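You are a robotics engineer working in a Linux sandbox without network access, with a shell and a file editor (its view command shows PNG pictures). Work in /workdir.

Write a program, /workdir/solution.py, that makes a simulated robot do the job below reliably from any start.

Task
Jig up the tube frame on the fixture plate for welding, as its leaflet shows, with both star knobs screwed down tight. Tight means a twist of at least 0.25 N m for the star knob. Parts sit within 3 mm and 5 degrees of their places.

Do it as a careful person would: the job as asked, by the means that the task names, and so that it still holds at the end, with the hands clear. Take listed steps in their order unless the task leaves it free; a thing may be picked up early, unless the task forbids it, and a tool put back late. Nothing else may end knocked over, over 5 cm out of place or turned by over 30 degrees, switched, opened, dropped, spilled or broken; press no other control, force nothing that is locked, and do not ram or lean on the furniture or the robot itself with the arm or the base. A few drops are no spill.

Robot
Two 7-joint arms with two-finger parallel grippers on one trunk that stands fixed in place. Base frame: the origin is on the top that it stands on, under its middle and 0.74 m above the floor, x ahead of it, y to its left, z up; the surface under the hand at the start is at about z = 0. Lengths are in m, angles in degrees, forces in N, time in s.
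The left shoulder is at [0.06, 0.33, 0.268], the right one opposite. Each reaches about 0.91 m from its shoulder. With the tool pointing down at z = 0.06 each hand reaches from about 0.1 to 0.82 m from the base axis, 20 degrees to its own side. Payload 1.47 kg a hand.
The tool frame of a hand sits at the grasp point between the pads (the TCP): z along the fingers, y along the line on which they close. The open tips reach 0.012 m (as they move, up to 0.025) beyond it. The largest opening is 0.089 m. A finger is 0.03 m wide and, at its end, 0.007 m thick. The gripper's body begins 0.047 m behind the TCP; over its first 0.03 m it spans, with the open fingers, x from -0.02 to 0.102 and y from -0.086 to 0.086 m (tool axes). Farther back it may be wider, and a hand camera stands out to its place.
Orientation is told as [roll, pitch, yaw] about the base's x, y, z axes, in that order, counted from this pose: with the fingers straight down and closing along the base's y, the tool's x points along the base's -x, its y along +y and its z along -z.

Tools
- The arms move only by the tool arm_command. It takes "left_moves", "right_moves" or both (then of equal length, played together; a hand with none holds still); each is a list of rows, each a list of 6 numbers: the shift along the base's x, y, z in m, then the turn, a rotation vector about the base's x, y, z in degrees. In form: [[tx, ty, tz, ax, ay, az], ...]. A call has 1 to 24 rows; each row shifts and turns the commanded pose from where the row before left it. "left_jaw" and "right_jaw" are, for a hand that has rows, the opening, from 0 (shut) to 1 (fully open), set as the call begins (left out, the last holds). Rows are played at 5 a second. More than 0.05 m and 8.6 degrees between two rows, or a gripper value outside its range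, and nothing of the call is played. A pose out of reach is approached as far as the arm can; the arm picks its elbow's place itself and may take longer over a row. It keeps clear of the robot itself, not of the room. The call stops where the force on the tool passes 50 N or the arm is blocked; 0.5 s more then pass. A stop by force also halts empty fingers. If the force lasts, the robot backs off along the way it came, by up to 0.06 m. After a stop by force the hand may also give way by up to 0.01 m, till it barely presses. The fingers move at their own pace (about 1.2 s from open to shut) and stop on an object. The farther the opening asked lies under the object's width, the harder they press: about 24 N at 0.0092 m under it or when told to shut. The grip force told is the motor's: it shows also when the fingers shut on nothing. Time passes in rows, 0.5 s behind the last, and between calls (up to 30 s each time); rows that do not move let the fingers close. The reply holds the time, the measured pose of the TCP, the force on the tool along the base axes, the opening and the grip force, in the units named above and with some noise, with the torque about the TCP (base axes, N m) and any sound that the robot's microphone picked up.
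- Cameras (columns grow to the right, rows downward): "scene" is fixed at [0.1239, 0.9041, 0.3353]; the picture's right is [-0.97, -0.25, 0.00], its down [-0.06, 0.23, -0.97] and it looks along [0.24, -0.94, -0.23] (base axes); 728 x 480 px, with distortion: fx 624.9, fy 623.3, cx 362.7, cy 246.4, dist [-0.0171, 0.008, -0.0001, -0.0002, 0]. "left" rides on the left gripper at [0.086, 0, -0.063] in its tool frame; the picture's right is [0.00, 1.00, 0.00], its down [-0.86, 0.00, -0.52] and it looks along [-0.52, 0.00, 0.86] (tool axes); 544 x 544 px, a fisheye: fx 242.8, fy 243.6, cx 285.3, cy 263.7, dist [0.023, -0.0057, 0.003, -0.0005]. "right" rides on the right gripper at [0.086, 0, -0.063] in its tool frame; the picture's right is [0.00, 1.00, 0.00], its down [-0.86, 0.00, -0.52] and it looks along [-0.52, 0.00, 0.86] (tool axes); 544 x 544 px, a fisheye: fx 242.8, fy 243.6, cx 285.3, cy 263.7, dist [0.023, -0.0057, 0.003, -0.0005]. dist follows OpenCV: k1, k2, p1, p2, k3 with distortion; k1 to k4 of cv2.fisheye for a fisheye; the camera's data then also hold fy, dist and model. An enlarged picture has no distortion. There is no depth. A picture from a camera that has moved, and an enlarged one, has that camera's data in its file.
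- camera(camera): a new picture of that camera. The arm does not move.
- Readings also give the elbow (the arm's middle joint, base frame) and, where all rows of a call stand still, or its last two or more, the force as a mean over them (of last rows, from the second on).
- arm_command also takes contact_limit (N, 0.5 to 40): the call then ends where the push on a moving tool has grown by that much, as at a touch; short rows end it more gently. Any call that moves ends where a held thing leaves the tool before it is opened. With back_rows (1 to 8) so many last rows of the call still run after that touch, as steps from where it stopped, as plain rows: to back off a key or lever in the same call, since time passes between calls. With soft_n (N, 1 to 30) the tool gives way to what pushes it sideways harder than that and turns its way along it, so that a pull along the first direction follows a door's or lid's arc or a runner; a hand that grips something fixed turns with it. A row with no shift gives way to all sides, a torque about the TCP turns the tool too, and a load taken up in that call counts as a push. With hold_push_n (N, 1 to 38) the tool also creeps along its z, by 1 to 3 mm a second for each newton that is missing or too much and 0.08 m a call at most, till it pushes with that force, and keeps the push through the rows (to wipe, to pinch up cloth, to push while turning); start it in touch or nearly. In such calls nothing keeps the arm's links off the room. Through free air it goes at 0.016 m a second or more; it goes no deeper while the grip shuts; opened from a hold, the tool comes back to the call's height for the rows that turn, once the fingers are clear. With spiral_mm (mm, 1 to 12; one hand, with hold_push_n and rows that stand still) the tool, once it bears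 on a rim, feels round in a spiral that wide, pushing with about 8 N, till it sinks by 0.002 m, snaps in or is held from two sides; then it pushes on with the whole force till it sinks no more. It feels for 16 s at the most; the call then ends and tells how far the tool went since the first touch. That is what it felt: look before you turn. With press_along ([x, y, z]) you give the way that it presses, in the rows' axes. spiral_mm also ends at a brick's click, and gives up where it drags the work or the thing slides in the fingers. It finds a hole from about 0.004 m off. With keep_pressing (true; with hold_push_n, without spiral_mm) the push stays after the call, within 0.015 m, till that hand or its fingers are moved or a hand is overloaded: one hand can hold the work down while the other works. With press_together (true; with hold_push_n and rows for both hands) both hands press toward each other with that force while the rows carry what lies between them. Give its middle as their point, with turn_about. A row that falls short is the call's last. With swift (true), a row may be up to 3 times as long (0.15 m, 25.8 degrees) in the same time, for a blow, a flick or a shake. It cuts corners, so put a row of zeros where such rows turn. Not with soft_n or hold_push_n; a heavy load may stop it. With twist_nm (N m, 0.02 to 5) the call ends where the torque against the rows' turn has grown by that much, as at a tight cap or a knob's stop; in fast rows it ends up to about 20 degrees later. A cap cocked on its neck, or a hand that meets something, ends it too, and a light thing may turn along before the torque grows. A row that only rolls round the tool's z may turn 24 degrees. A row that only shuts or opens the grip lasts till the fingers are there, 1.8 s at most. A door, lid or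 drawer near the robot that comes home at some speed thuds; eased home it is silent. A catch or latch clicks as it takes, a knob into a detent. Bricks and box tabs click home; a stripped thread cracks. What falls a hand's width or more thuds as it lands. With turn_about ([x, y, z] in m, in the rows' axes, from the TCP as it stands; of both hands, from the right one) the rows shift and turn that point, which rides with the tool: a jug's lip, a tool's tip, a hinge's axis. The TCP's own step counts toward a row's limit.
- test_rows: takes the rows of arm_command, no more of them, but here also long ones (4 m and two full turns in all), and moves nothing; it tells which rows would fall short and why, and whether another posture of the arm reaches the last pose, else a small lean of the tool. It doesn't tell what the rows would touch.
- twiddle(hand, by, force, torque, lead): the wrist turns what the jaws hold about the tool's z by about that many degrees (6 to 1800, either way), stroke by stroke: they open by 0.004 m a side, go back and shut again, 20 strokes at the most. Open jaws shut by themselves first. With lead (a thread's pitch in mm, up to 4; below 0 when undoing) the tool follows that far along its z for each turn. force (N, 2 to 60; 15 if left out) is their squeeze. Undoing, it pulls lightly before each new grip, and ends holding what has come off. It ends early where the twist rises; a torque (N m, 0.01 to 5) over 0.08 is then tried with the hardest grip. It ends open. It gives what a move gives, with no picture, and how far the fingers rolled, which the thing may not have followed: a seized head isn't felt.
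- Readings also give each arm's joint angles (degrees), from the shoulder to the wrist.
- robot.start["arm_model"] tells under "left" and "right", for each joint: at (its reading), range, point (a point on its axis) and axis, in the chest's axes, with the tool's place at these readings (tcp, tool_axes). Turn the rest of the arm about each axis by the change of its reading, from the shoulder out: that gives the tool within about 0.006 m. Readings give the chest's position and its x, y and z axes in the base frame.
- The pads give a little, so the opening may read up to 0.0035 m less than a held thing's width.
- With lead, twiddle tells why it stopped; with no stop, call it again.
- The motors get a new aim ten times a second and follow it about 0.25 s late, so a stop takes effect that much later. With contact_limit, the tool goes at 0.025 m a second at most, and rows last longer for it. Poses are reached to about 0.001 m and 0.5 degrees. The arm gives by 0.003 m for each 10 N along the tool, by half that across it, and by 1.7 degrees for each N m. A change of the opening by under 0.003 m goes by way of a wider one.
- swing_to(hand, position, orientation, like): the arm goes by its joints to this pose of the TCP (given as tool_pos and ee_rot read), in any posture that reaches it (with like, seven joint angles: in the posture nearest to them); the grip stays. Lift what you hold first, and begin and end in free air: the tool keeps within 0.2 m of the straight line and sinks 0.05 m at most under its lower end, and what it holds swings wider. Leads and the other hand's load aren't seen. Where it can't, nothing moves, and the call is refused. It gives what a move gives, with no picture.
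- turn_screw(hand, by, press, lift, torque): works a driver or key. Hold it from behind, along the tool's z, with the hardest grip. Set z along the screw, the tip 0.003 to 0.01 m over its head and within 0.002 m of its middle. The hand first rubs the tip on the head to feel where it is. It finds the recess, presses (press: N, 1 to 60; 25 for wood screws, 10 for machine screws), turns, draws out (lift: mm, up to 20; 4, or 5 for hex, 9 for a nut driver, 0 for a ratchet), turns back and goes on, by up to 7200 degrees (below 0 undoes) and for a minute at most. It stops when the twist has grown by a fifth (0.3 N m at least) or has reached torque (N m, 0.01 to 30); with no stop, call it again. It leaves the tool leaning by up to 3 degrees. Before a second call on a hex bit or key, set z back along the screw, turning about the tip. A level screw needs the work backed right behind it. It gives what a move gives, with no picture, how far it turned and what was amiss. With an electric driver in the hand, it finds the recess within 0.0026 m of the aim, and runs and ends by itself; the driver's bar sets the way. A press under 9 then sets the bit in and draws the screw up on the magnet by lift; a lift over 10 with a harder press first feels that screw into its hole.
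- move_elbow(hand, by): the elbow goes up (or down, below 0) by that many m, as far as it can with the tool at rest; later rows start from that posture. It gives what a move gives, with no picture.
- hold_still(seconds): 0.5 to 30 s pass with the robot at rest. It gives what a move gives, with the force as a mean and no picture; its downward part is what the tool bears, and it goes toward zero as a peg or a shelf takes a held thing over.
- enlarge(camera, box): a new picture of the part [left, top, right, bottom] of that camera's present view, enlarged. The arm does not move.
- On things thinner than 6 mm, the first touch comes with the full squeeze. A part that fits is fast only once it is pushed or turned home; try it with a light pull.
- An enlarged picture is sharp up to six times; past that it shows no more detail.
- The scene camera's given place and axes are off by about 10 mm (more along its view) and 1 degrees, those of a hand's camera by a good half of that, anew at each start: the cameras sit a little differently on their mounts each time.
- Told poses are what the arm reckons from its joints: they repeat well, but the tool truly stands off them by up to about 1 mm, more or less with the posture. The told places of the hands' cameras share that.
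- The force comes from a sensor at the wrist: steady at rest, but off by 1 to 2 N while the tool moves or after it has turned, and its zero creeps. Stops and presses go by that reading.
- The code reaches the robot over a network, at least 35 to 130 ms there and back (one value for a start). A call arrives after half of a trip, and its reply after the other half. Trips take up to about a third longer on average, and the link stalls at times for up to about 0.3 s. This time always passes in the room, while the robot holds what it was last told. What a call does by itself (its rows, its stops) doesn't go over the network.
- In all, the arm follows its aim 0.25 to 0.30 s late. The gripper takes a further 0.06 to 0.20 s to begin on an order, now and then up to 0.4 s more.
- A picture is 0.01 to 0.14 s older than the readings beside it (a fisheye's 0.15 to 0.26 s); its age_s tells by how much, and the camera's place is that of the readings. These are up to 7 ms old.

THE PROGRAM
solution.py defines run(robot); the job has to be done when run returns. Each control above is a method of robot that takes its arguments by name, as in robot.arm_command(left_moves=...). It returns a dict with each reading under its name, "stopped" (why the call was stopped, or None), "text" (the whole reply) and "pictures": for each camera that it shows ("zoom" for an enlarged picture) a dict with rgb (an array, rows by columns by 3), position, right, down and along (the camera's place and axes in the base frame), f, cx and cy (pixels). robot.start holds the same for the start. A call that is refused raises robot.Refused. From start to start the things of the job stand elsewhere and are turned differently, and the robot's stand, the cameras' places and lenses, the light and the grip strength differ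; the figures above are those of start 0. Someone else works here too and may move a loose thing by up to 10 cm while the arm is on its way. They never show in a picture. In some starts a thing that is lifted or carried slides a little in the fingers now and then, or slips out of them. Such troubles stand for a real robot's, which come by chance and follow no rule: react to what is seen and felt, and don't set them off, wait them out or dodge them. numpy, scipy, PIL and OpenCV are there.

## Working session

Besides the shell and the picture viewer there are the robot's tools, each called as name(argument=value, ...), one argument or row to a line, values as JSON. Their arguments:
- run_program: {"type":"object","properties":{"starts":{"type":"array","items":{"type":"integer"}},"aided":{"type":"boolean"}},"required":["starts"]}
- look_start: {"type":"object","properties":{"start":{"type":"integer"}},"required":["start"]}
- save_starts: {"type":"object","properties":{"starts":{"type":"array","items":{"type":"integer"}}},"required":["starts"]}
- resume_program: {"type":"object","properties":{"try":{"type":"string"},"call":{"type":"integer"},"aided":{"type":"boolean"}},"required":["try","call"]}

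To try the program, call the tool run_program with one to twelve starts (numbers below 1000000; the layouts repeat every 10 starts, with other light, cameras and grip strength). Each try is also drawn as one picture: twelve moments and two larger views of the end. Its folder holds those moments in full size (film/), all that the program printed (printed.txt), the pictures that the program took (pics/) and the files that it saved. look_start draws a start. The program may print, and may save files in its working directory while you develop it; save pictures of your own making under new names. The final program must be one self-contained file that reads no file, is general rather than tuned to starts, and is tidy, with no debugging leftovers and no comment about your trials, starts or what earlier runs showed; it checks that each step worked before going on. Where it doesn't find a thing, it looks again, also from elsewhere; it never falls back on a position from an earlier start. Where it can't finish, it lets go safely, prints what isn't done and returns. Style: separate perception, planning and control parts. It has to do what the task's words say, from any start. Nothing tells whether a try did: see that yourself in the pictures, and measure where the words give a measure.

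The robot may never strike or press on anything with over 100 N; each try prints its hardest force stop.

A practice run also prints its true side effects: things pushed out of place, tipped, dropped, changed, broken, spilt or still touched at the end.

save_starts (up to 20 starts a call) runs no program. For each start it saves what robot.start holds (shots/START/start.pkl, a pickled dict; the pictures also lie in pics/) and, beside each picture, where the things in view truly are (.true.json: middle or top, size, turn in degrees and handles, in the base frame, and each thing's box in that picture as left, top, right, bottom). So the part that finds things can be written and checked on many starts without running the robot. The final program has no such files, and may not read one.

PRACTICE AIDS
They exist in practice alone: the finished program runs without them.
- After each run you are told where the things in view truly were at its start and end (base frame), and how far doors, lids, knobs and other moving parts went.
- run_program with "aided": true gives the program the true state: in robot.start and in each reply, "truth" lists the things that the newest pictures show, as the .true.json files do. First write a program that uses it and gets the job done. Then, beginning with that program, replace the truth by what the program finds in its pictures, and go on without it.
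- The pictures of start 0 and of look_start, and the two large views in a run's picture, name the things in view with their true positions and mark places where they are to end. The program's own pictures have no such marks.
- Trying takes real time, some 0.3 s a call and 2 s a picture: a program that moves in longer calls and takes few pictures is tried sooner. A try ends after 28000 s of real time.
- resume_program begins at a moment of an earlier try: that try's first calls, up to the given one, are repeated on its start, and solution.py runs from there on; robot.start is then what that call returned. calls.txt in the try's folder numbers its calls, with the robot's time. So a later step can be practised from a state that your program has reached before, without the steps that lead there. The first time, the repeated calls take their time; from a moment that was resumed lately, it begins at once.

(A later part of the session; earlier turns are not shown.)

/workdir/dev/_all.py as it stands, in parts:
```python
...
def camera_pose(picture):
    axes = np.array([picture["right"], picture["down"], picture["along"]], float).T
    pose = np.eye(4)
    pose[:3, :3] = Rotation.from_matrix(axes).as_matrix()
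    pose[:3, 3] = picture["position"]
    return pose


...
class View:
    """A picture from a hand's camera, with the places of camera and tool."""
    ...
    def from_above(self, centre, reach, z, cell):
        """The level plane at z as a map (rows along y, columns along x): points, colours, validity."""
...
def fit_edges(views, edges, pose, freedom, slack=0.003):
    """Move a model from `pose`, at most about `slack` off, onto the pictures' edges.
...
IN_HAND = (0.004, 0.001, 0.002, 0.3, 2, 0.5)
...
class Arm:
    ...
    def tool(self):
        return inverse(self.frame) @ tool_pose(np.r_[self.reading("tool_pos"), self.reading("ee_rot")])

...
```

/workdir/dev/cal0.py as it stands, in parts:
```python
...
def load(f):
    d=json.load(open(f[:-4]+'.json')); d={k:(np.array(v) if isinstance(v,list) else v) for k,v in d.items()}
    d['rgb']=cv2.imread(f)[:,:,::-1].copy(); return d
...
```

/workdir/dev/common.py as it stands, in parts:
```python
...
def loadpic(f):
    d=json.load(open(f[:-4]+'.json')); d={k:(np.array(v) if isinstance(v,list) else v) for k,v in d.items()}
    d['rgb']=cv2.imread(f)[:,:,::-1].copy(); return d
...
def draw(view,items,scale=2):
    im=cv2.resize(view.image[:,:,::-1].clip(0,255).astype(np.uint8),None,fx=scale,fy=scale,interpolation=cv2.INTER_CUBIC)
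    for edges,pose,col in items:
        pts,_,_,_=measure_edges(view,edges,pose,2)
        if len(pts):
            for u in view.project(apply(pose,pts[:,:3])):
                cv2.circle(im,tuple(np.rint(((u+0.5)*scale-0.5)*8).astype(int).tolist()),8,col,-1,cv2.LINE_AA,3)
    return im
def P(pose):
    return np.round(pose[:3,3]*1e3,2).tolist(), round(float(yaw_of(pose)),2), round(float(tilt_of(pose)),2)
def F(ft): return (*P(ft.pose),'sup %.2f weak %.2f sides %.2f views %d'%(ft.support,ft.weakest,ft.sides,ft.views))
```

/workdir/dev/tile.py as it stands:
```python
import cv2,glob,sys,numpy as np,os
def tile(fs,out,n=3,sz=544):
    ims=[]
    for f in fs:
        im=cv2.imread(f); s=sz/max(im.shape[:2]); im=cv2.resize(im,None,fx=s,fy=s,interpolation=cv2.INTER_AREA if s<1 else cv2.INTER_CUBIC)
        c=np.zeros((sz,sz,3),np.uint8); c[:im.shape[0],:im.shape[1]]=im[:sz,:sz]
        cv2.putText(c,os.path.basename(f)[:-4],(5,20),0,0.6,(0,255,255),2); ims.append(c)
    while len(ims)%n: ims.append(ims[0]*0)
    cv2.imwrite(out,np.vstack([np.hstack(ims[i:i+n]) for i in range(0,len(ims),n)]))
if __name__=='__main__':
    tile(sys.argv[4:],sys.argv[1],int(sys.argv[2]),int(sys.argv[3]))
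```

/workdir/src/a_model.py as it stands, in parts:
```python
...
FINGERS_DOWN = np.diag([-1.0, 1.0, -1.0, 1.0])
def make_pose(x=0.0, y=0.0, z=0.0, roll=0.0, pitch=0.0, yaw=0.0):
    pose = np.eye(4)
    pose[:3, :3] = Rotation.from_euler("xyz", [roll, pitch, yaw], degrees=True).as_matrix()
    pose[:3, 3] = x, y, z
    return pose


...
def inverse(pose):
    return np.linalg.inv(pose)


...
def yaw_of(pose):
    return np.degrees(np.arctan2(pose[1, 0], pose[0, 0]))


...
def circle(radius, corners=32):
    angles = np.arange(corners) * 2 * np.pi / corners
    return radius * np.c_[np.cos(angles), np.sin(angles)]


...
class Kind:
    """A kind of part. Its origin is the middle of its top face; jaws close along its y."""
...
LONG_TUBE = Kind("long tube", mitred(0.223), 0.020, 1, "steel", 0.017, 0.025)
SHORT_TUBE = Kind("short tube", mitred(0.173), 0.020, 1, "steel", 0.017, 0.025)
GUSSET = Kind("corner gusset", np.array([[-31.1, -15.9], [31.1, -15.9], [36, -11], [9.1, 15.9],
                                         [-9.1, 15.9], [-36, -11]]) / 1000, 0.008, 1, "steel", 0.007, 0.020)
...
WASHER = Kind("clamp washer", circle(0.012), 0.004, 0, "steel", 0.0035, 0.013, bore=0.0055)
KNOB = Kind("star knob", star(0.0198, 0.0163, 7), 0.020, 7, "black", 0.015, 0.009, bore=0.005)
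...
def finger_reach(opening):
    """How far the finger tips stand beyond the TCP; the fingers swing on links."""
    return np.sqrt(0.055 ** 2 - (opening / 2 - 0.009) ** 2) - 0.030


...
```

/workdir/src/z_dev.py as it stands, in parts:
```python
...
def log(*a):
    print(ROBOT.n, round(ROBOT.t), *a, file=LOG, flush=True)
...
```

```bash
cd /workdir && cat > dev/lg.sh <<'EOF'
#!/bin/bash
# lg.sh run pattern
grep -v 'TEXT arm_command \["' runs/$1/log.txt | sed 's/sup 1.00 weak 1.00 sides 1.00/OK/; s/ sides 1.00//; s/views /v/; s/, /,/g; s/\([0-9]\.[0-9][0-9][0-9][0-9]\)[0-9]*/\1/g' | grep -E "${2:-.}" | cut -c1-${3:-140}
EOF
chmod +x dev/lg.sh; dev/lg.sh 012_start2 | sed -n '/STEP 6/,$p' | grep -v "STEP\|leg 1\|grip \|  down"; echo; for s in 1 2 5; do dev/lg.sh 012_start$s "local" | sed 's/.*plate (//; s/,0.0[0-9]*) sup/ /; s/weak.*//' | tr '\n' ' '; echo; done; grep -h 'TEXT arm_command' runs/012*/log.txt | cut -d' ' -f4- | sed 's/[0-9.-]\+/N/g' | sort | uniq -c | cut -c1-250
```

```text
125 191 plan long tube [285.4,214.7,29.4,0.0,0.0,175.4] [250.4,16.4,63.5,0.0,0.0,90.2] clear [14.8,20.0] 0
128 198   before grasp ([285.41,214.73,21.42],-4.64,0.0) ([285.12,215.34,21.91],-4.55,0.0,'OK v1')
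134 208   in hand ([-0.69,-0.02,0.26],0.06,0.97) sup 0.82 weak 0.43 v1
134 208   local plate ([0.01,-0.22,0.12],-0.41,0.0) sup 0.78 weak 0.78 v1
136 211   lowered [0.0,-0.6,1.0,-0.1,0.0,-0.1] True [-0.2  0.  -2. ]
137 214   pushed home [0.8,-1.9,0.6,-0.3,0.1,-0.1] [-0.9  2.1 10.6]
140 217   inspect ([2.21,1.23,0.37],-0.17,0.0) OK v1
141 217 plan long tube [319.5,264.5,29.4,0.0,0.0,177.7] [404.6,16.9,63.5,0.0,0.0,270.2] clear [15.5,20.0] 0
143 222   before grasp ([319.54,264.46,21.42],-2.26,0.0) ([319.62,264.16,21.62],-1.68,0.0,'OK v1')
150 233   in hand ([1.4,-0.55,-0.45],0.08,0.52) sup 0.92 weak 0.84 v1
150 233   local plate ([0.12,-0.08,-0.16],-0.08,0.0) sup 0.61 weak 0.61 v0
152 236   lowered [-0.0,-1.0,0.2,0.1,0.1,0.1] False [ 0.2 -0.9  0.2]
155 239   inspect ([-0.65,0.09,1.03],0.12,0.0) sup 1.00 weak 0.98 v1
158 239 plan short tube [284.3,314.5,29.3,-0.0,-0.0,183.6] [363.8,-85.4,63.5,0.0,0.0,180.2] clear [7.2,8.0] 1
160 244   before grasp ([248.41,312.22,21.34],3.56,0.0) ([248.73,312.73,22.07],3.73,0.0,'OK v1')
166 254   in hand ([-0.16,0.92,-0.68],-0.06,0.46) sup 0.90 weak 0.85 v1
166 254   local plate ([-0.05,-0.48,-0.13],0.01,0.0) sup 0.56 weak 0.56 v0
168 257   lowered [0.2,-0.0,5.9,-0.1,0.1,-0.0] True [ 0.1 -0.4  0.2]
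169 259   pushed home [0.8,-0.7,5.7,-0.0,0.1,-0.0] [-1.1  3.2 11.6]
169 259 MISHAP the short tube did not go down into its place
173 263 plan short tube [305.0,358.3,29.4,-0.0,-0.0,180.8] [291.1,118.6,63.5,0.0,0.0,0.2] clear [20.0,8.7] 0
175 267   before grasp ([268.96,357.75,21.36],0.82,0.0) ([269.38,358.15,22.03],0.9,0.0,'OK v1')
182 280   in hand ([-2.48,-1.41,-0.81],-0.42,1.38) sup 0.81 weak 0.67 v1
182 280   local plate ([-0.04,0.36,0.04],0.01,0.0) sup 0.62 weak 0.62 v0
184 283   lowered [0.3,-0.3,17.2,-0.2,0.2,-0.2] True [-0.2  0.1 -1.4]
185 285   pushed home [2.0,-1.2,15.1,-0.6,0.2,-0.1] [-1.7  1.2 10.1]
185 285 MISHAP the short tube did not go down into its place
190 292 plan corner gusset [374.5,-200.4,38.0,0.0,0.0,-89.8] [365.0,-45.6,61.1,0.0,0.0,45.2] clear [1.2,-0.7] 0
192 296   before grasp ([374.49,-200.4,20.48],90.16,0.0) ([374.54,-201.47,20.96],90.21,0.0,'OK v1')
199 307   in hand ([-0.33,0.18,-4.24],0.07,0.59) sup 1.00 weak 1.00 sides 0.83 v1
200 307   local plate ([0.78,0.18,-0.07],-0.08,0.01) sup 0.61 weak 0.61 v1
202 310   lowered [-0.2,0.3,-0.7,-0.0,0.0,-0.1] False [0. 0. 0.]
205 312   inspect ([0.12,-0.27,-0.93],-0.18,0.0) OK v1
206 312   push [352.8,-20.8,60.4,-0.0,0.0,45.0] 0.0032
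209 317   behind [-0.6,-0.2,0.7,0.2,-0.1,-0.0] False [0.1 0.2 0.1]
210 319   pushed 0.0015 True [-0.8  0.2  0.2]
212 321   inspect ([0.35,2.56,-0.87],0.18,0.0) sup 0.70 weak 0.00 v1
213 321 plan corner gusset [374.6,-280.7,38.1,-0.0,-0.0,-89.6] [289.9,78.9,61.1,0.0,0.0,-134.8] clear [1.1,-0.7] 0
215 326   before grasp ([374.63,-280.66,20.49],90.39,0.0) ([374.76,-281.54,20.78],90.26,0.0,'OK v1')
221 336   in hand ([3.07,0.2,0.38],-0.6,3.26) sup 0.69 weak 0.33 sides 0.83 v0
222 336   local plate ([0.18,0.09,0.41],-0.07,0.0) sup 0.59 weak 0.59 v0
224 338   lowered [-0.9,0.4,20.8,-0.1,-0.1,-0.0] True [ 0.2 -0.5  1.2]
225 340   pushed home [-0.8,1.1,20.7,-0.0,-0.6,0.4] [-0.9 -5.2 11.3]
225 340 MISHAP the corner gusset did not go down into its place
229 344 plan clamp bar [499.7,-247.6,27.4,0.0,-0.0,-95.7] [327.3,66.6,82.4,0.0,0.0,-179.8] clear [11.3,9.5] 0
231 348   before grasp ([499.72,-247.57,12.54],-95.7,0.0) ([499.35,-247.54,13.59],-95.82,0.0,'OK v1')
238 359   in hand ([-0.58,0.2,0.39],0.04,0.18) OK v1
238 359   local plate ([0.05,0.27,0.44],-0.02,0.0) sup 0.52 weak 0.52 v0
240 362   lowered [0.4,-0.2,0.3,0.3,0.0,-0.1] True [ 0.1 -0.4 -1.5]
243 365   inspect ([0.59,-0.23,-0.22],-0.04,0.0) sup 0.96 weak 0.85 v1
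244 365 plan clamp bar [447.0,-293.1,27.7,-0.0,0.0,-269.7] [327.6,-33.4,82.4,0.0,0.0,-179.8] clear [20.0,9.5] 0
246 369   before grasp ([447.01,-293.12,12.84],90.34,0.0) ([446.8,-292.25,13.16],90.28,0.0,'OK v1')
253 380   in hand ([-1.44,0.15,0.93],0.04,0.21) OK v1
253 380   local plate ([0.12,0.12,0.11],-0.01,0.0) sup 0.43 weak 0.43 v0
255 383   lowered [0.2,-0.2,0.4,-0.2,0.1,-0.1] True [ 0.3 -0.2 -3.4]
258 386   inspect ([-0.63,0.83,0.05],-0.13,0.0) sup 0.91 weak 0.70 v1
259 386 plan clamp washer [335.4,-208.5,37.4,0.0,-0.0,-179.9] [327.3,66.6,93.0,0.0,0.0,-179.8] clear [20.0,9.0] 0
261 389   before grasp ([335.41,-208.53,15.96],-179.94,0.0) ([331.46,-208.75,12.94],-179.88,0.0,'sup 0.92 weak 0.60 v1')
263 392 MISHAP the fingers met something on their way to the clamp washer
267 394 plan clamp washer [331.5,-208.7,34.4,0.0,0.0,-179.9] [327.6,-33.4,93.0,0.0,0.0,-179.8] clear [20.0,9.0] 0
269 396   before grasp ([331.46,-208.75,12.94],-179.88,0.0) ([331.14,-208.54,12.14],-179.86,0.0,'sup 0.93 weak 0.65 v1')
271 399 MISHAP the fingers met something on their way to the clamp washer
276 406 plan star knob [479.7,131.9,30.2,0.0,-0.0,11.0] [326.4,66.4,100.7,0.0,0.0,283.0] clear [7.3,14.8] 0
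278 410   before grasp ([479.47,132.9,21.06],-169.05,0.0) ([479.19,133.59,21.57],-169.13,0.0,'sup 0.91 weak 0.88 v1')
285 426   in hand ([-0.03,0.36,-1.84],-1.21,0.95) sup 0.72 weak 0.60 v1
286 426   local plate ([0.09,0.25,0.16],0.02,0.0) sup 0.49 weak 0.49 v0
288 428   lowered [0.6,-0.5,6.6,0.3,-0.0,0.3] True [-0.1 -0.3  0.3]
289 429   pressed [0.0,0.0,0.0,0.0,0.0,0.0] [-2.1  0.   6.1]
291 439   started [-0.2,-0.2,-1.3,-0.4,0.1,-299.8] None [-4.5 -1.5  5.3] [ 0.05 -0.22 -0.01]
292 440   pull 0.0049 [-0.2,-0.2,-1.2,-0.4,0.1,-299.8] stopped in row 2 (left hand): the force on the tool changed by as much as was asked; 
294 504 TEXT twiddle ['fingers rolled: 910.0','strokes: 6']
294 504   twiddled [-0.1,0.7,-3.8,-0.8,-1.0,-309.9] 0.058 None [ 0.01  0.05 -0.01]
295 564 TEXT twiddle ['fingers rolled: 635.0','strokes: 6','stopped: the twist at the wrist rose to the torque asked for']
295 564   twiddled [0.0,0.4,-6.4,0.5,-0.0,-173.7] 0.0576 the twist at the wrist rose to the torque asked for [-0.05  0.33  0.03]
298 567   inspect ([-0.04,0.4,-0.69],0.56,0.0) sup 0.91 weak 0.70 v1
299 567 plan star knob [475.1,323.1,29.6,0.0,0.0,213.9] [326.7,-33.6,100.7,0.0,0.0,283.0] clear [13.5,14.8] 0
301 571   before grasp ([475.66,322.27,20.44],33.93,0.0) ([475.41,322.23,21.02],33.87,0.0,'sup 0.96 weak 0.80 v1')
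307 581   in hand ([1.74,-0.14,0.5],-0.88,1.42) sup 0.91 weak 0.80 v1
308 581   local plate ([0.55,0.27,-0.32],-0.03,0.0) sup 0.41 weak 0.41 v0
310 584   lowered [0.5,0.5,7.9,0.0,-0.0,0.2] True [0.3 0.4 1. ]
311 585   pressed [0.0,0.0,-0.1,0.0,0.1,-0.0] [0.5 2.3 4.5]
313 595   started [0.4,0.6,-1.7,-0.1,0.2,-300.0] None [-3.8  1.2  3.9] [ 0.   -0.26  0.01]
314 596   pull 0.0050 [0.4,0.6,-1.7,-0.1,0.2,-300.0] stopped in row 2 (left hand): the force on the tool changed by as much as was asked; th
316 660 TEXT twiddle ['fingers rolled: 950.0','strokes: 6']
316 660   twiddled [0.1,0.8,-5.2,-0.7,-1.9,-350.9] 0.058 None [ 0.07 -0.16 -0.01]
317 721 TEXT twiddle ['fingers rolled: 614.0','strokes: 6','stopped: the twist at the wrist rose to the torque asked for']
317 721   twiddled [0.0,1.0,-7.9,0.6,-0.2,-197.8] 0.058 the twist at the wrist rose to the torque asked for [-0.04  0.22  0.03]
320 724   inspect ([0.19,0.38,-0.92],3.9,0.0) sup 0.89 weak 0.75 v1

[0.68,0.41,0.27],0.03  0.93  [0.77,-0.03,0.27],0.15  0.88  [0.81,0.61,0.62],0.01  0.86  [0.35,-0.36,0.28],-0.0  0.75  [-0.62,-0.65,0.61],0.07  0.76  [0.54,0.49,0.75],0.06  0.67  [0.58,0.45,0.65],-0.07  0.56  [0.29,-0.17,0.09],-0.03  0.59  [-0.0,-0.32,0.26],0.02  0.57  [-0.24,-0.14,0.19],0.02  0.47  [0.82,0.01,0.2],0.05  0.52  
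[0.44,0.25,0.09],0.06  0.92  [0.32,0.52,0.05],0.03  0.89  [0.43,0.5,0.01],0.07  0.91  [0.23,0.35,0.17],0.03  0.86  [0.6,0.32,-0.13],0.0  0.81  [0.64,-0.13,-0.04],-0.06  0.81  [0.01,-0.22,0.12],-0.41  0.78  [0.12,-0.08,-0.16],-0.08  0.61  [-0.05,-0.48,-0.13],0.01  0.56  [-0.04,0.36,0.04],0.01  0.62  [0.78,0.18,-0.07],-0.08  0.61  [0.18,0.09,0.41],-0.07  0.59  [0.05,0.27,0.44],-0.02  0.52  [0.12,0.12,0.11],-0.01  0.43  [0.09,0.25,0.16],0.02  0.49  [0.55,0.27,-0.32],-0.03  0.41  
[-0.42,-0.02,-0.24],0.05  0.94  [-0.43,0.36,0.16],-0.01  0.88  [-0.38,-0.26,-0.0],0.02  0.92  [0.64,-0.41,0.01],0.03  0.85  [-0.01,-0.03,0.04],0.07  0.73  [0.25,0.21,0.35],0.08  0.74  [0.23,-0.01,0.48],-0.12  0.63  [-0.18,-0.17,-0.0],0.0  0.55  [-0.4,0.11,-0.08],0.0  0.58  [0.28,-0.35,0.03],0.03  0.53  [0.1,-0.27,-0.16],0.06  0.56  [1.58,-0.53,1.42],0.04  0.64  
```

View /workdir/runs/012_start1/film.png

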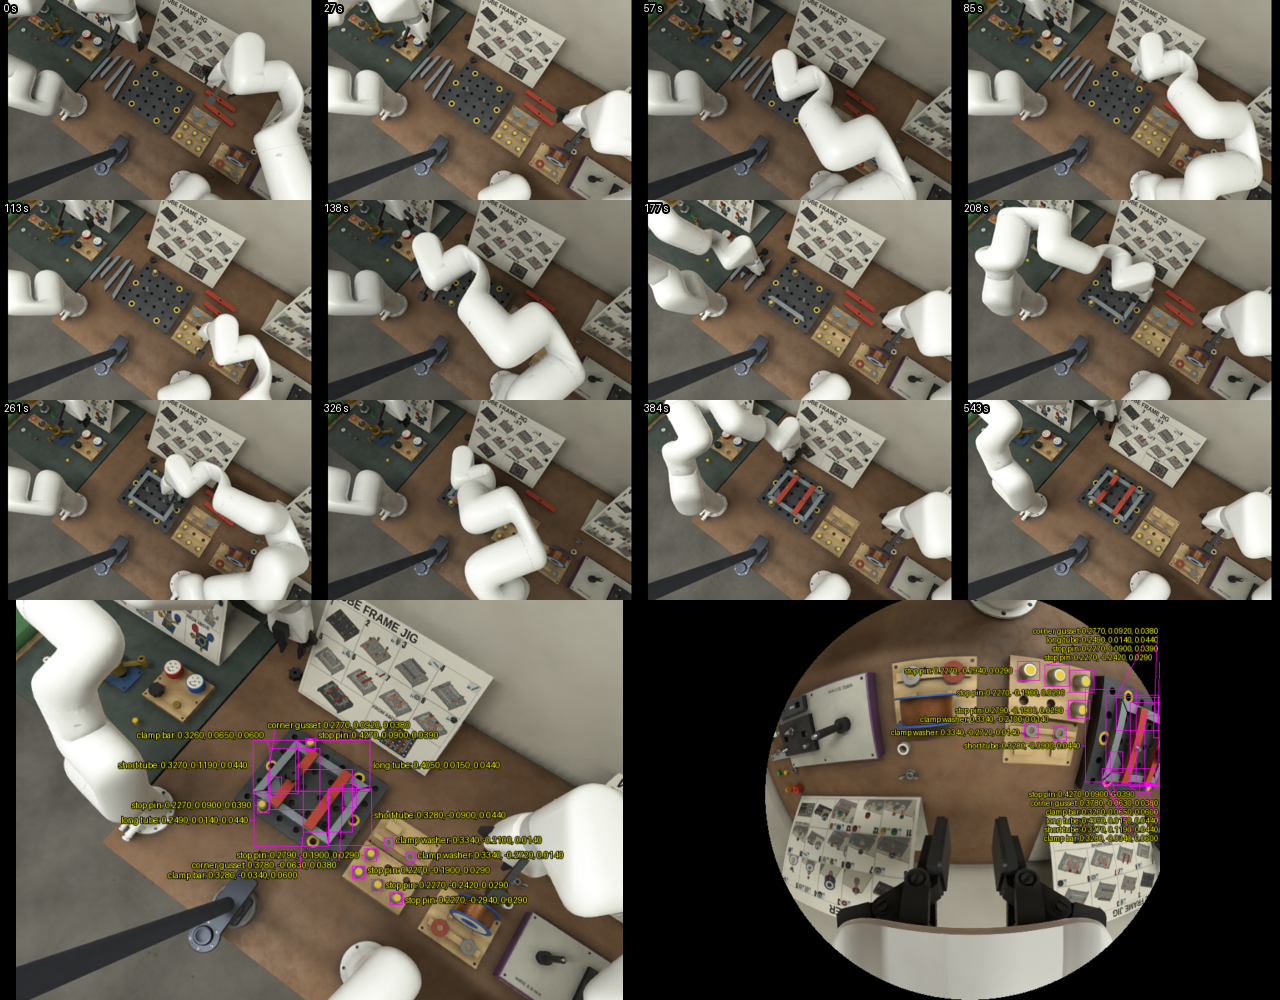

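```bash
cd /workdir && tail -5 runs/012_start1/calls.txt; ls runs/012_start1/pics/*.png | xargs -n1 basename | tr '\n' ' '; echo; ls runs/012_start2/pics/*.png | xargs -n1 basename | tr '\n' ' '; python3 dev/tile.py dev/a.png 3 600 runs/012_start1/film/11* $(ls runs/012_start1/pics/*left.png | sed -n '7p') $(ls runs/012_start1/pics/*right.png | sed -n '6,8p') $(ls runs/012_start1/pics/*.png | tail -1)
```

```text
253 538.6 s arm_command
254 538.8 s enlarge
255 539.7 s arm_command
256 541.1 s arm_command
257 543.0 s arm_command
000_left.png 000_right.png 000_scene.png 004_left.png 006_left.png 009_left.png 011_left.png 015_left.png 017_left.png 020_left.png 024_right.png 027_right.png 029_right.png 032_right.png 036_right.png 038_right.png 041_right.png 045_zoom.png 049_right.png 052_zoom.png 060_zoom.png 061_right.png 068_zoom.png 072_zoom.png 079_zoom.png 080_right.png 086_zoom.png 089_right.png 092_right.png 096_right.png 101_left.png 109_left.png 115_left.png 118_left.png 126_left.png 132_left.png 136_left.png 142_left.png 148_left.png 152_left.png 160_left.png 166_left.png 171_zoom.png 179_zoom.png 180_right.png 185_zoom.png 193_zoom.png 196_zoom.png 203_zoom.png 204_right.png 209_zoom.png 217_zoom.png 220_right.png 227_right.png 233_right.png 236_right.png 243_right.png 249_right.png 252_zoom.png 255_right.png 258_zoom.png 262_right.png 267_zoom.png 274_zoom.png 275_left.png 290_zoom.png 293_zoom.png 
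000_left.png 000_right.png 000_scene.png 003_left.png 006_left.png 008_left.png 011_left.png 015_left.png 017_left.png 020_left.png 024_right.png 027_right.png 029_right.png 032_right.png 036_right.png 038_right.png 041_right.png 045_zoom.png 053_zoom.png 054_right.png 060_zoom.png 063_zoom.png 071_zoom.png 072_right.png 078_zoom.png 081_zoom.png 089_zoom.png 090_right.png 095_zoom.png 099_zoom.png 106_zoom.png 107_right.png 114_zoom.png 117_zoom.png 124_zoom.png 125_right.png 131_zoom.png 134_zoom.png 141_zoom.png 142_right.png 148_zoom.png 153_left.png 160_left.png 167_left.png 170_left.png 178_left.png 184_left.png 189_left.png 196_left.png 203_left.png 206_left.png 214_left.png 220_left.png 225_zoom.png 232_zoom.png 233_right.png 239_zoom.png 246_zoom.png 249_zoom.png 256_zoom.png 257_right.png 263_right.png 267_right.png 274_right.png 279_right.png 283_right.png 290_right.png 295_right.png 299_zoom.png 304_right.png 307_zoom.png 312_right.png 317_zoom.png 324_zoom.png 325_left.png 340_zoom.png 343_zoom.png 349_zoom.png 350_left.png 365_zoom.png 
```

View /workdir/dev/a.png

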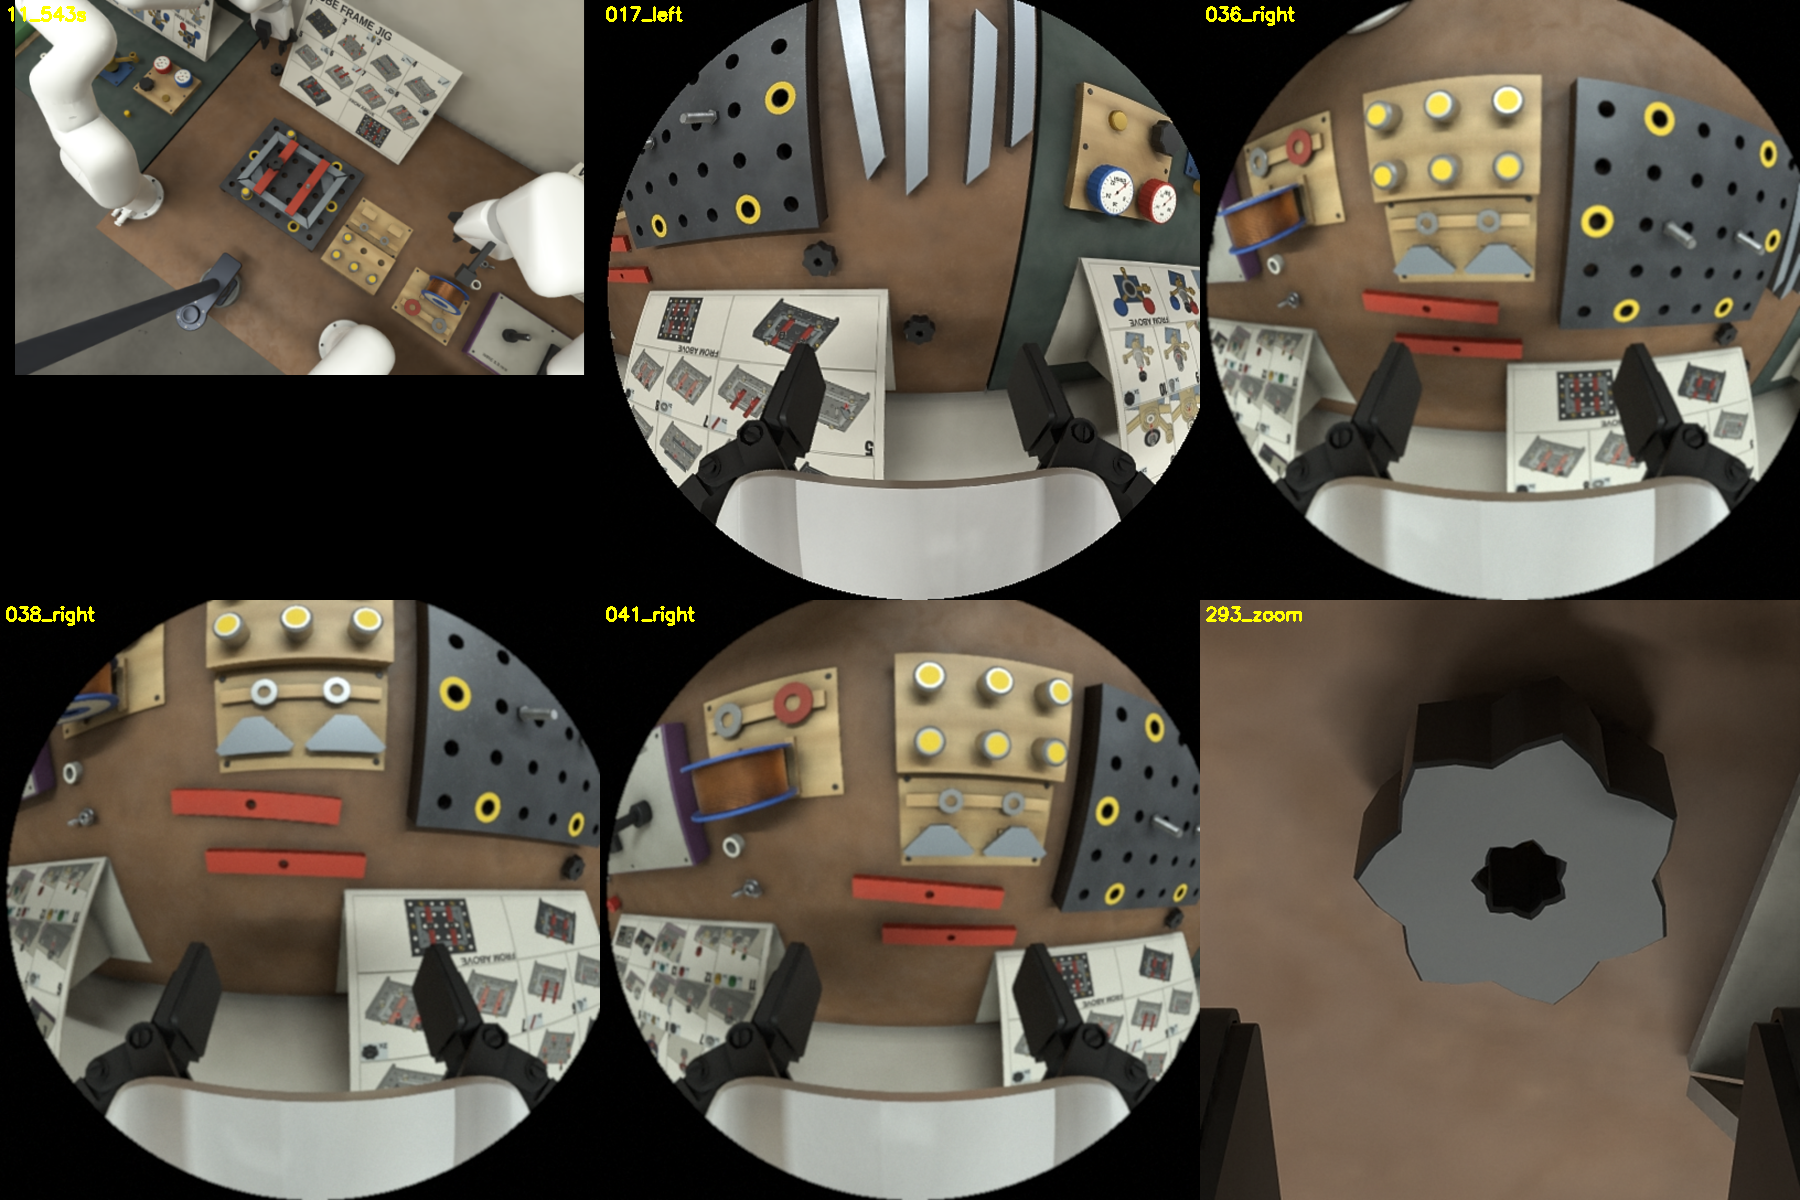

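```bash
cd /workdir && cat >> dev/common.py <<'EOF'
def runviews(run):
    st=pickle.load(open(sorted(glob.glob(f'/workdir/runs/{run}/state_*.pkl'))[0],'rb'))
    def V(name,side=None,op=0.0887):
        side=side or name.split('_')[1]; frame,yaw,mount,err,lens=st['arms'][side]
        p=loadpic(f'/workdir/runs/{run}/pics/{name}.png'); c=inverse(frame)@camera_pose(p); return View(p,c@err,c@inverse(mount),op)
    return st,V
def grid(ims,n,f='/workdir/dev/a.png',sz=None):
    if sz: ims=[cv2.resize(i,(sz,sz),interpolation=cv2.INTER_AREA) for i in ims]
    while len(ims)%n: ims.append(ims[0]*0)
    cv2.imwrite(f,np.vstack([np.hstack(ims[i:i+n]) for i in range(0,len(ims),n)]))
EOF
cat > dev/t4.py <<'EOF'
exec(open('/workdir/dev/common.py').read())
st,V=runviews('012_start2'); out=[]
def G(kind,shift,turn): return make_pose(shift,0,-kind.grip_depth,yaw=turn)@make_pose(z=finger_reach(kind.width))@FINGERS_DOWN
for f,side,k,g in (('160_left',None,LONG_TUBE,(0,180)),('214_left',None,SHORT_TUBE,(0.036,180)),('232_zoom','right',GUSSET,(0,180)),('256_zoom','right',GUSSET,(0,180))):
    v=V(f,side,k.width); e=v.tool@inverse(G(k,*g)); ft=fit_edges([v],k.edges,e,IN_HAND); print(P(inverse(e)@ft.pose),F(ft))
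    out.append(draw(v,[(k.edges,e,(0,0,255)),(k.edges,ft.pose,(0,255,0))],2))
for f in ('299_zoom','307_zoom'):
    v=V(f,'right',0.03); e=make_pose(0.33541,-0.20853,0.01596); ft=fit_edges([v],WASHER.edges,e,(0.01,0.01,0.001,0.01,0.01,10)); print(F(ft))
    out.append(draw(v,[(WASHER.edges,e,(0,0,255)),(WASHER.edges,ft.pose,(0,255,0))],2))
out=[o[0:900,94:994] if i<2 else cv2.resize(o,(900,900)) for i,o in enumerate(out)]
grid(out,3,sz=660)
EOF
python3 dev/t4.py
```

```text
([0.24, -1.41, 0.1], 0.12, 1.01) ([249.85, 17.4, 93.74], -89.92, 0.98, 'sup 0.83 weak 0.43 sides 1.00 views 1')
([-2.68, -1.18, -1.02], -0.37, 1.38) ([329.88, 120.99, 91.99], 179.97, 1.4, 'sup 0.82 weak 0.67 sides 1.00 views 1')
([-0.75, 0.24, -3.75], 0.04, 0.59) ([364.24, -44.92, 71.43], -134.97, 0.6, 'sup 1.00 weak 1.00 sides 0.83 views 1')
([0.41, 0.28, -3.84], 0.07, 0.39) ([290.71, 78.93, 72.12], 45.21, 0.44, 'sup 1.00 weak 1.00 sides 0.83 views 1')
([331.46, -208.75, 12.94], 0.06, 0.0, 'sup 0.92 weak 0.60 sides 1.00 views 1')
([331.73, -208.54, 12.87], 0.06, 0.0, 'sup 0.93 weak 0.65 sides 1.00 views 1')
```

View /workdir/dev/a.png

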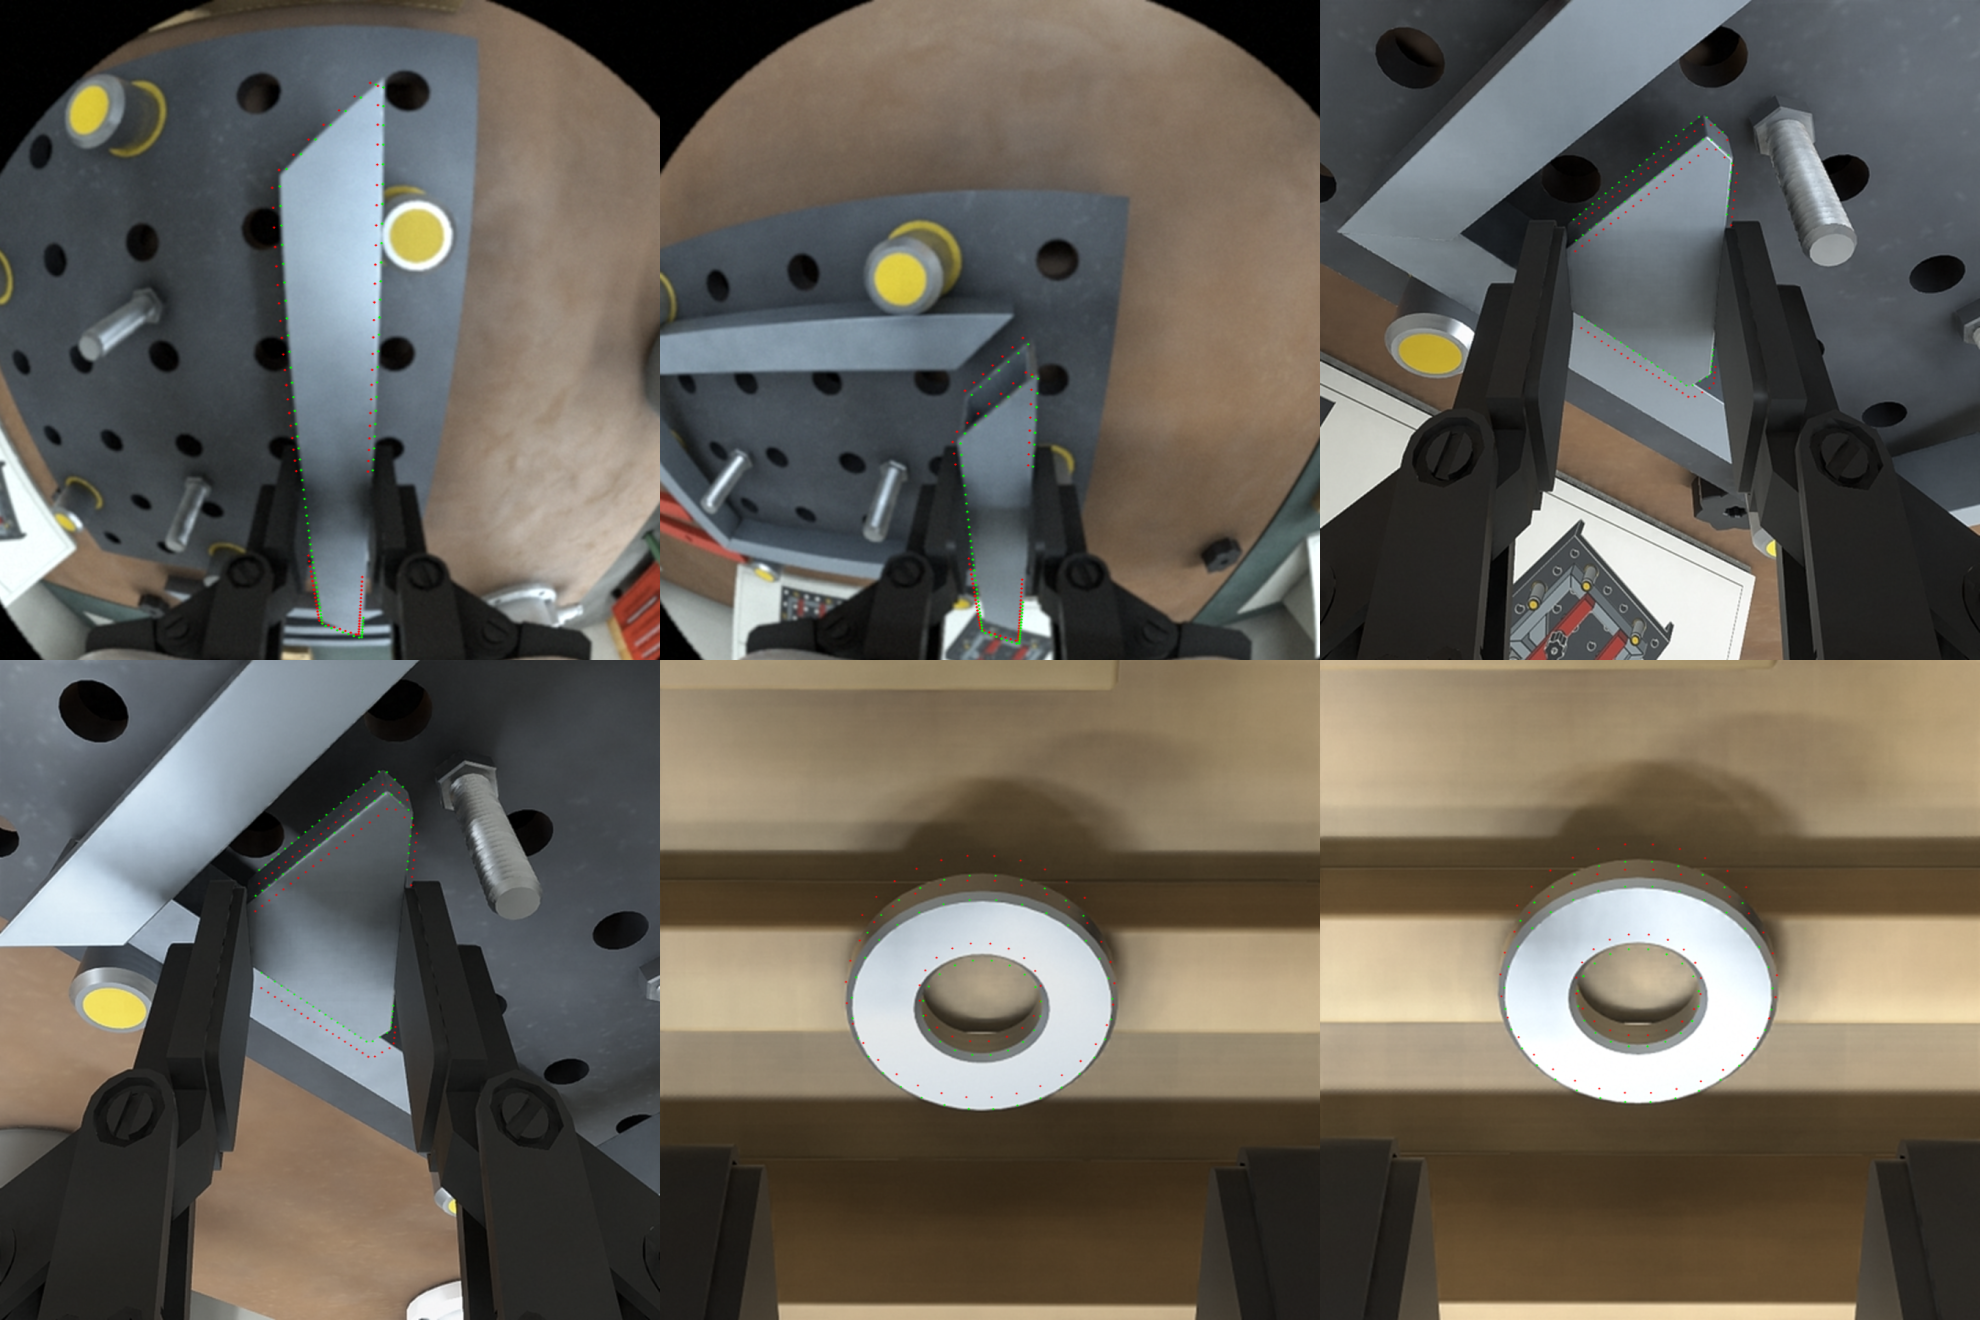

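```bash
cd /workdir && for s in 1 5; do dev/lg.sh 012_start$s "in hand|before grasp" | sed 's/before grasp ([^)]*)/bg/' | tail -n +7 | cut -c1-90 | paste - - ; done; cat > dev/t4.py <<'EOF'
exec(open('/workdir/dev/common.py').read())
st,V=runviews('012_start2'); out=[]
def top(v,c,z,reach,cell,step):
    pts,col,val=v.from_above(c,reach,z,cell); im=col[:,:,::-1].clip(0,255).astype(np.uint8).copy(); n=len(im)//2
    for k in np.arange(-int(reach/step),int(reach/step)+1):
        p=int(round(n+k*step/cell)); im[p,::4]=(0,0,255) if k else (0,255,0); im[::4,p]=(0,0,255) if k else (0,255,0)
    return im
v=V('299_zoom','right',0.03)
W=Kind('w',circle(0.012),0.004,0,'steel',0,0,bore=0.0063,face=circle(0.0112))
ft=fit_edges([v],W.edges,make_pose(0.3338,-0.2086,0.0165),(0.01,0.01,0.00001,0.01,0.01,10)); print(F(ft))
out.append(top(v,ft.pose[:2,3],ft.pose[2,3],0.016,0.00005,0.002))
st,V=runviews('012_start1'); v=V('293_zoom','left',0.044)
ft=fit_edges([v],KNOB.edges,make_pose(0.5915,0.2621,0.021,yaw=11.2),(0.01,0.01,0.00001,0.01,0.01,10)); print(F(ft))
out.append(top(v,ft.pose[:2,3],ft.pose[2,3],0.024,0.000075,0.004))
pts,col,val=v.from_above(ft.pose[:2,3],0.024,ft.pose[2,3],0.00005); g=col.mean(2); n=len(g)//2
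r=[];ri=[]
for a in np.arange(0,51.43,51.43/12):
    rr=[];rri=[]
    for k in range(7):
        t=np.radians(a+k*51.43+90+yaw_of(ft.pose)); s=np.arange(0,440); prof=cv2.remap(g,np.float32(n+s*np.cos(t))[None],np.float32(n+s*np.sin(t))[None],1)[0]; d=np.abs(np.gradient(prof))
        rr.append((290+d[290:].argmax())*0.05); rri.append(d[:200].argmax()*0.05)
    r.append(round(np.median(rr),2)); ri.append(round(np.median(rri),2))
print(r,ri)
for f in ('017_left',):
    v=V(f); out.append(top(v,(0.55,0.25),0.001,0.32,0.001,0.05))
v=V('038_right'); out.append(top(v,(0.55,-0.25),0.001,0.32,0.001,0.05))
grid(out,2,sz=640)
EOF
python3 dev/t4.py
```

```text
89 163   in hand ([1.33,-0.78,-0.28],0.25,0.17) sup 0.99 weak 0.97 v1	97 174   bg ([314.77,258.37,21.06],0.33,0.0,'OK v1')
104 186   in hand ([0.87,0.83,-0.01],0.23,0.68) sup 0.93 weak 0.80 v1	112 197   bg ([328.78,315.99,21.28],-1.22,0.0,'OK v1')
118 208   in hand ([0.48,-0.48,-0.01],0.27,0.1) sup 0.99 weak 0.96 sides 0.75 v1	126 220   bg ([289.63,353.89,21.22],0.35,0.0,'OK v1')
133 234   in hand ([2.4,-0.5,0.89],0.19,1.6) sup 0.89 weak 0.71 v1	143 251   bg ([372.59,-200.9,21.31],90.47,0.0,'OK v1')
150 262   in hand ([-1.71,-0.27,0.31],0.23,0.18) sup 1.00 weak 1.00 sides 0.83 v1	166 283   bg ([372.7,-280.98,21.31],90.49,0.0,'OK v1')
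172 293   in hand ([0.64,-0.22,-0.24],0.02,0.39) sup 0.93 weak 0.67 sides 0.83 v1	188 313   bg ([438.62,-288.15,14.08],-95.78,0.0,'OK v1')
195 325   in hand ([-0.83,-0.34,0.48],0.12,0.27) OK v1	203 336   bg ([503.22,-259.4,13.85],-92.23,0.0,'OK v1')
209 346   in hand ([0.47,-0.2,-0.64],0.02,0.27) sup 0.99 weak 0.97 v1	218 358   bg ([330.14,-208.9,13.44],-179.86,0.0,'sup 0.84 weak 0.20 v1')
224 364   bg ([330.35,-270.57,13.35],-179.87,0.0,'sup 0.87 weak 0.35 v1')	232 381   bg ([494.15,153.9,22.51],85.19,0.0,'sup 0.97 weak 0.92 v1')
238 390   in hand ([0.2,1.67,-0.89],-0.48,1.02) sup 0.89 weak 0.82 v1	254 539   bg ([591.54,262.13,20.51],11.23,0.0,'sup 0.96 weak 0.80 v1')
91 150   bg ([294.81,310.18,20.04],0.06,0.0,'OK v1')	98 165   in hand ([-1.48,0.52,-0.38],-0.29,0.2) sup 0.97 weak 0.94 v1
106 176   bg ([316.01,358.67,20.09],-0.23,0.0,'OK v1')	113 187   in hand ([0.65,-0.61,-0.47],-0.38,0.4) sup 0.99 weak 0.97 v1
121 199   bg ([306.11,401.35,19.84],-1.11,0.0,'OK v1')	127 209   in hand ([0.39,1.17,0.53],-0.52,0.14) OK v1
139 226   bg ([372.3,-100.61,19.88],89.91,0.0,'OK v1')	146 238   in hand ([0.89,0.17,0.25],-0.01,0.31) sup 1.00 weak 1.00 sides 0.83 v1
162 257   bg ([372.29,-180.53,19.94],89.94,0.0,'OK v1')	168 266   in hand ([1.12,-0.63,0.48],0.05,0.69) sup 0.99 weak 0.95 sides 0.83 v1
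184 284   bg ([508.13,-117.31,12.83],-90.12,0.0,'OK v1')	191 295   in hand ([-0.45,-0.1,-0.71],-0.06,0.31) OK v1
199 306   bg ([448.75,-198.19,12.62],-92.72,0.0,'OK v1')	205 316   in hand ([-0.8,0.16,-0.54],-0.08,0.52) sup 0.99 weak 0.97 v1
213 324   bg ([330.52,-108.16,12.75],-179.86,0.0,'sup 0.82 weak 0.10 v1')	219 329   bg ([330.62,-170.09,12.6],-179.86,0.0,'sup 0.87 weak 0.35 v1')
227 346   bg ([498.96,221.82,20.18],67.14,0.0,'sup 0.86 weak 0.75 v1')	233 354   in hand ([-0.4,-0.11,0.04],-0.55,1.08) sup 0.96 weak 0.80 v1
286 516   bg ([521.55,388.76,21.62],22.54,0.0,'sup 0.96 weak 0.88 v1')	292 526   in hand ([-0.25,1.7,-0.18],-0.33,0.86) sup 0.90 weak 0.70 v1
([333.94, -208.69, 16.5], -0.06, 0.0, 'sup 0.85 weak 0.62 sides 1.00 views 1')
([591.82, 262.2, 21.0], 11.27, 0.0, 'sup 0.92 weak 0.85 sides 1.00 views 1')
[np.float64(19.5), np.float64(18.75), np.float64(18.1), np.float64(17.6), np.float64(16.85), np.float64(16.15), np.float64(15.7), np.float64(16.2), np.float64(16.8), np.float64(17.6), np.float64(18.15), np.float64(18.75)] [np.float64(5.95), np.float64(5.75), np.float64(5.55), np.float64(5.4), np.float64(5.1), np.float64(4.95), np.float64(4.8), np.float64(4.95), np.float64(5.15), np.float64(5.4), np.float64(5.6), np.float64(5.75)]
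```

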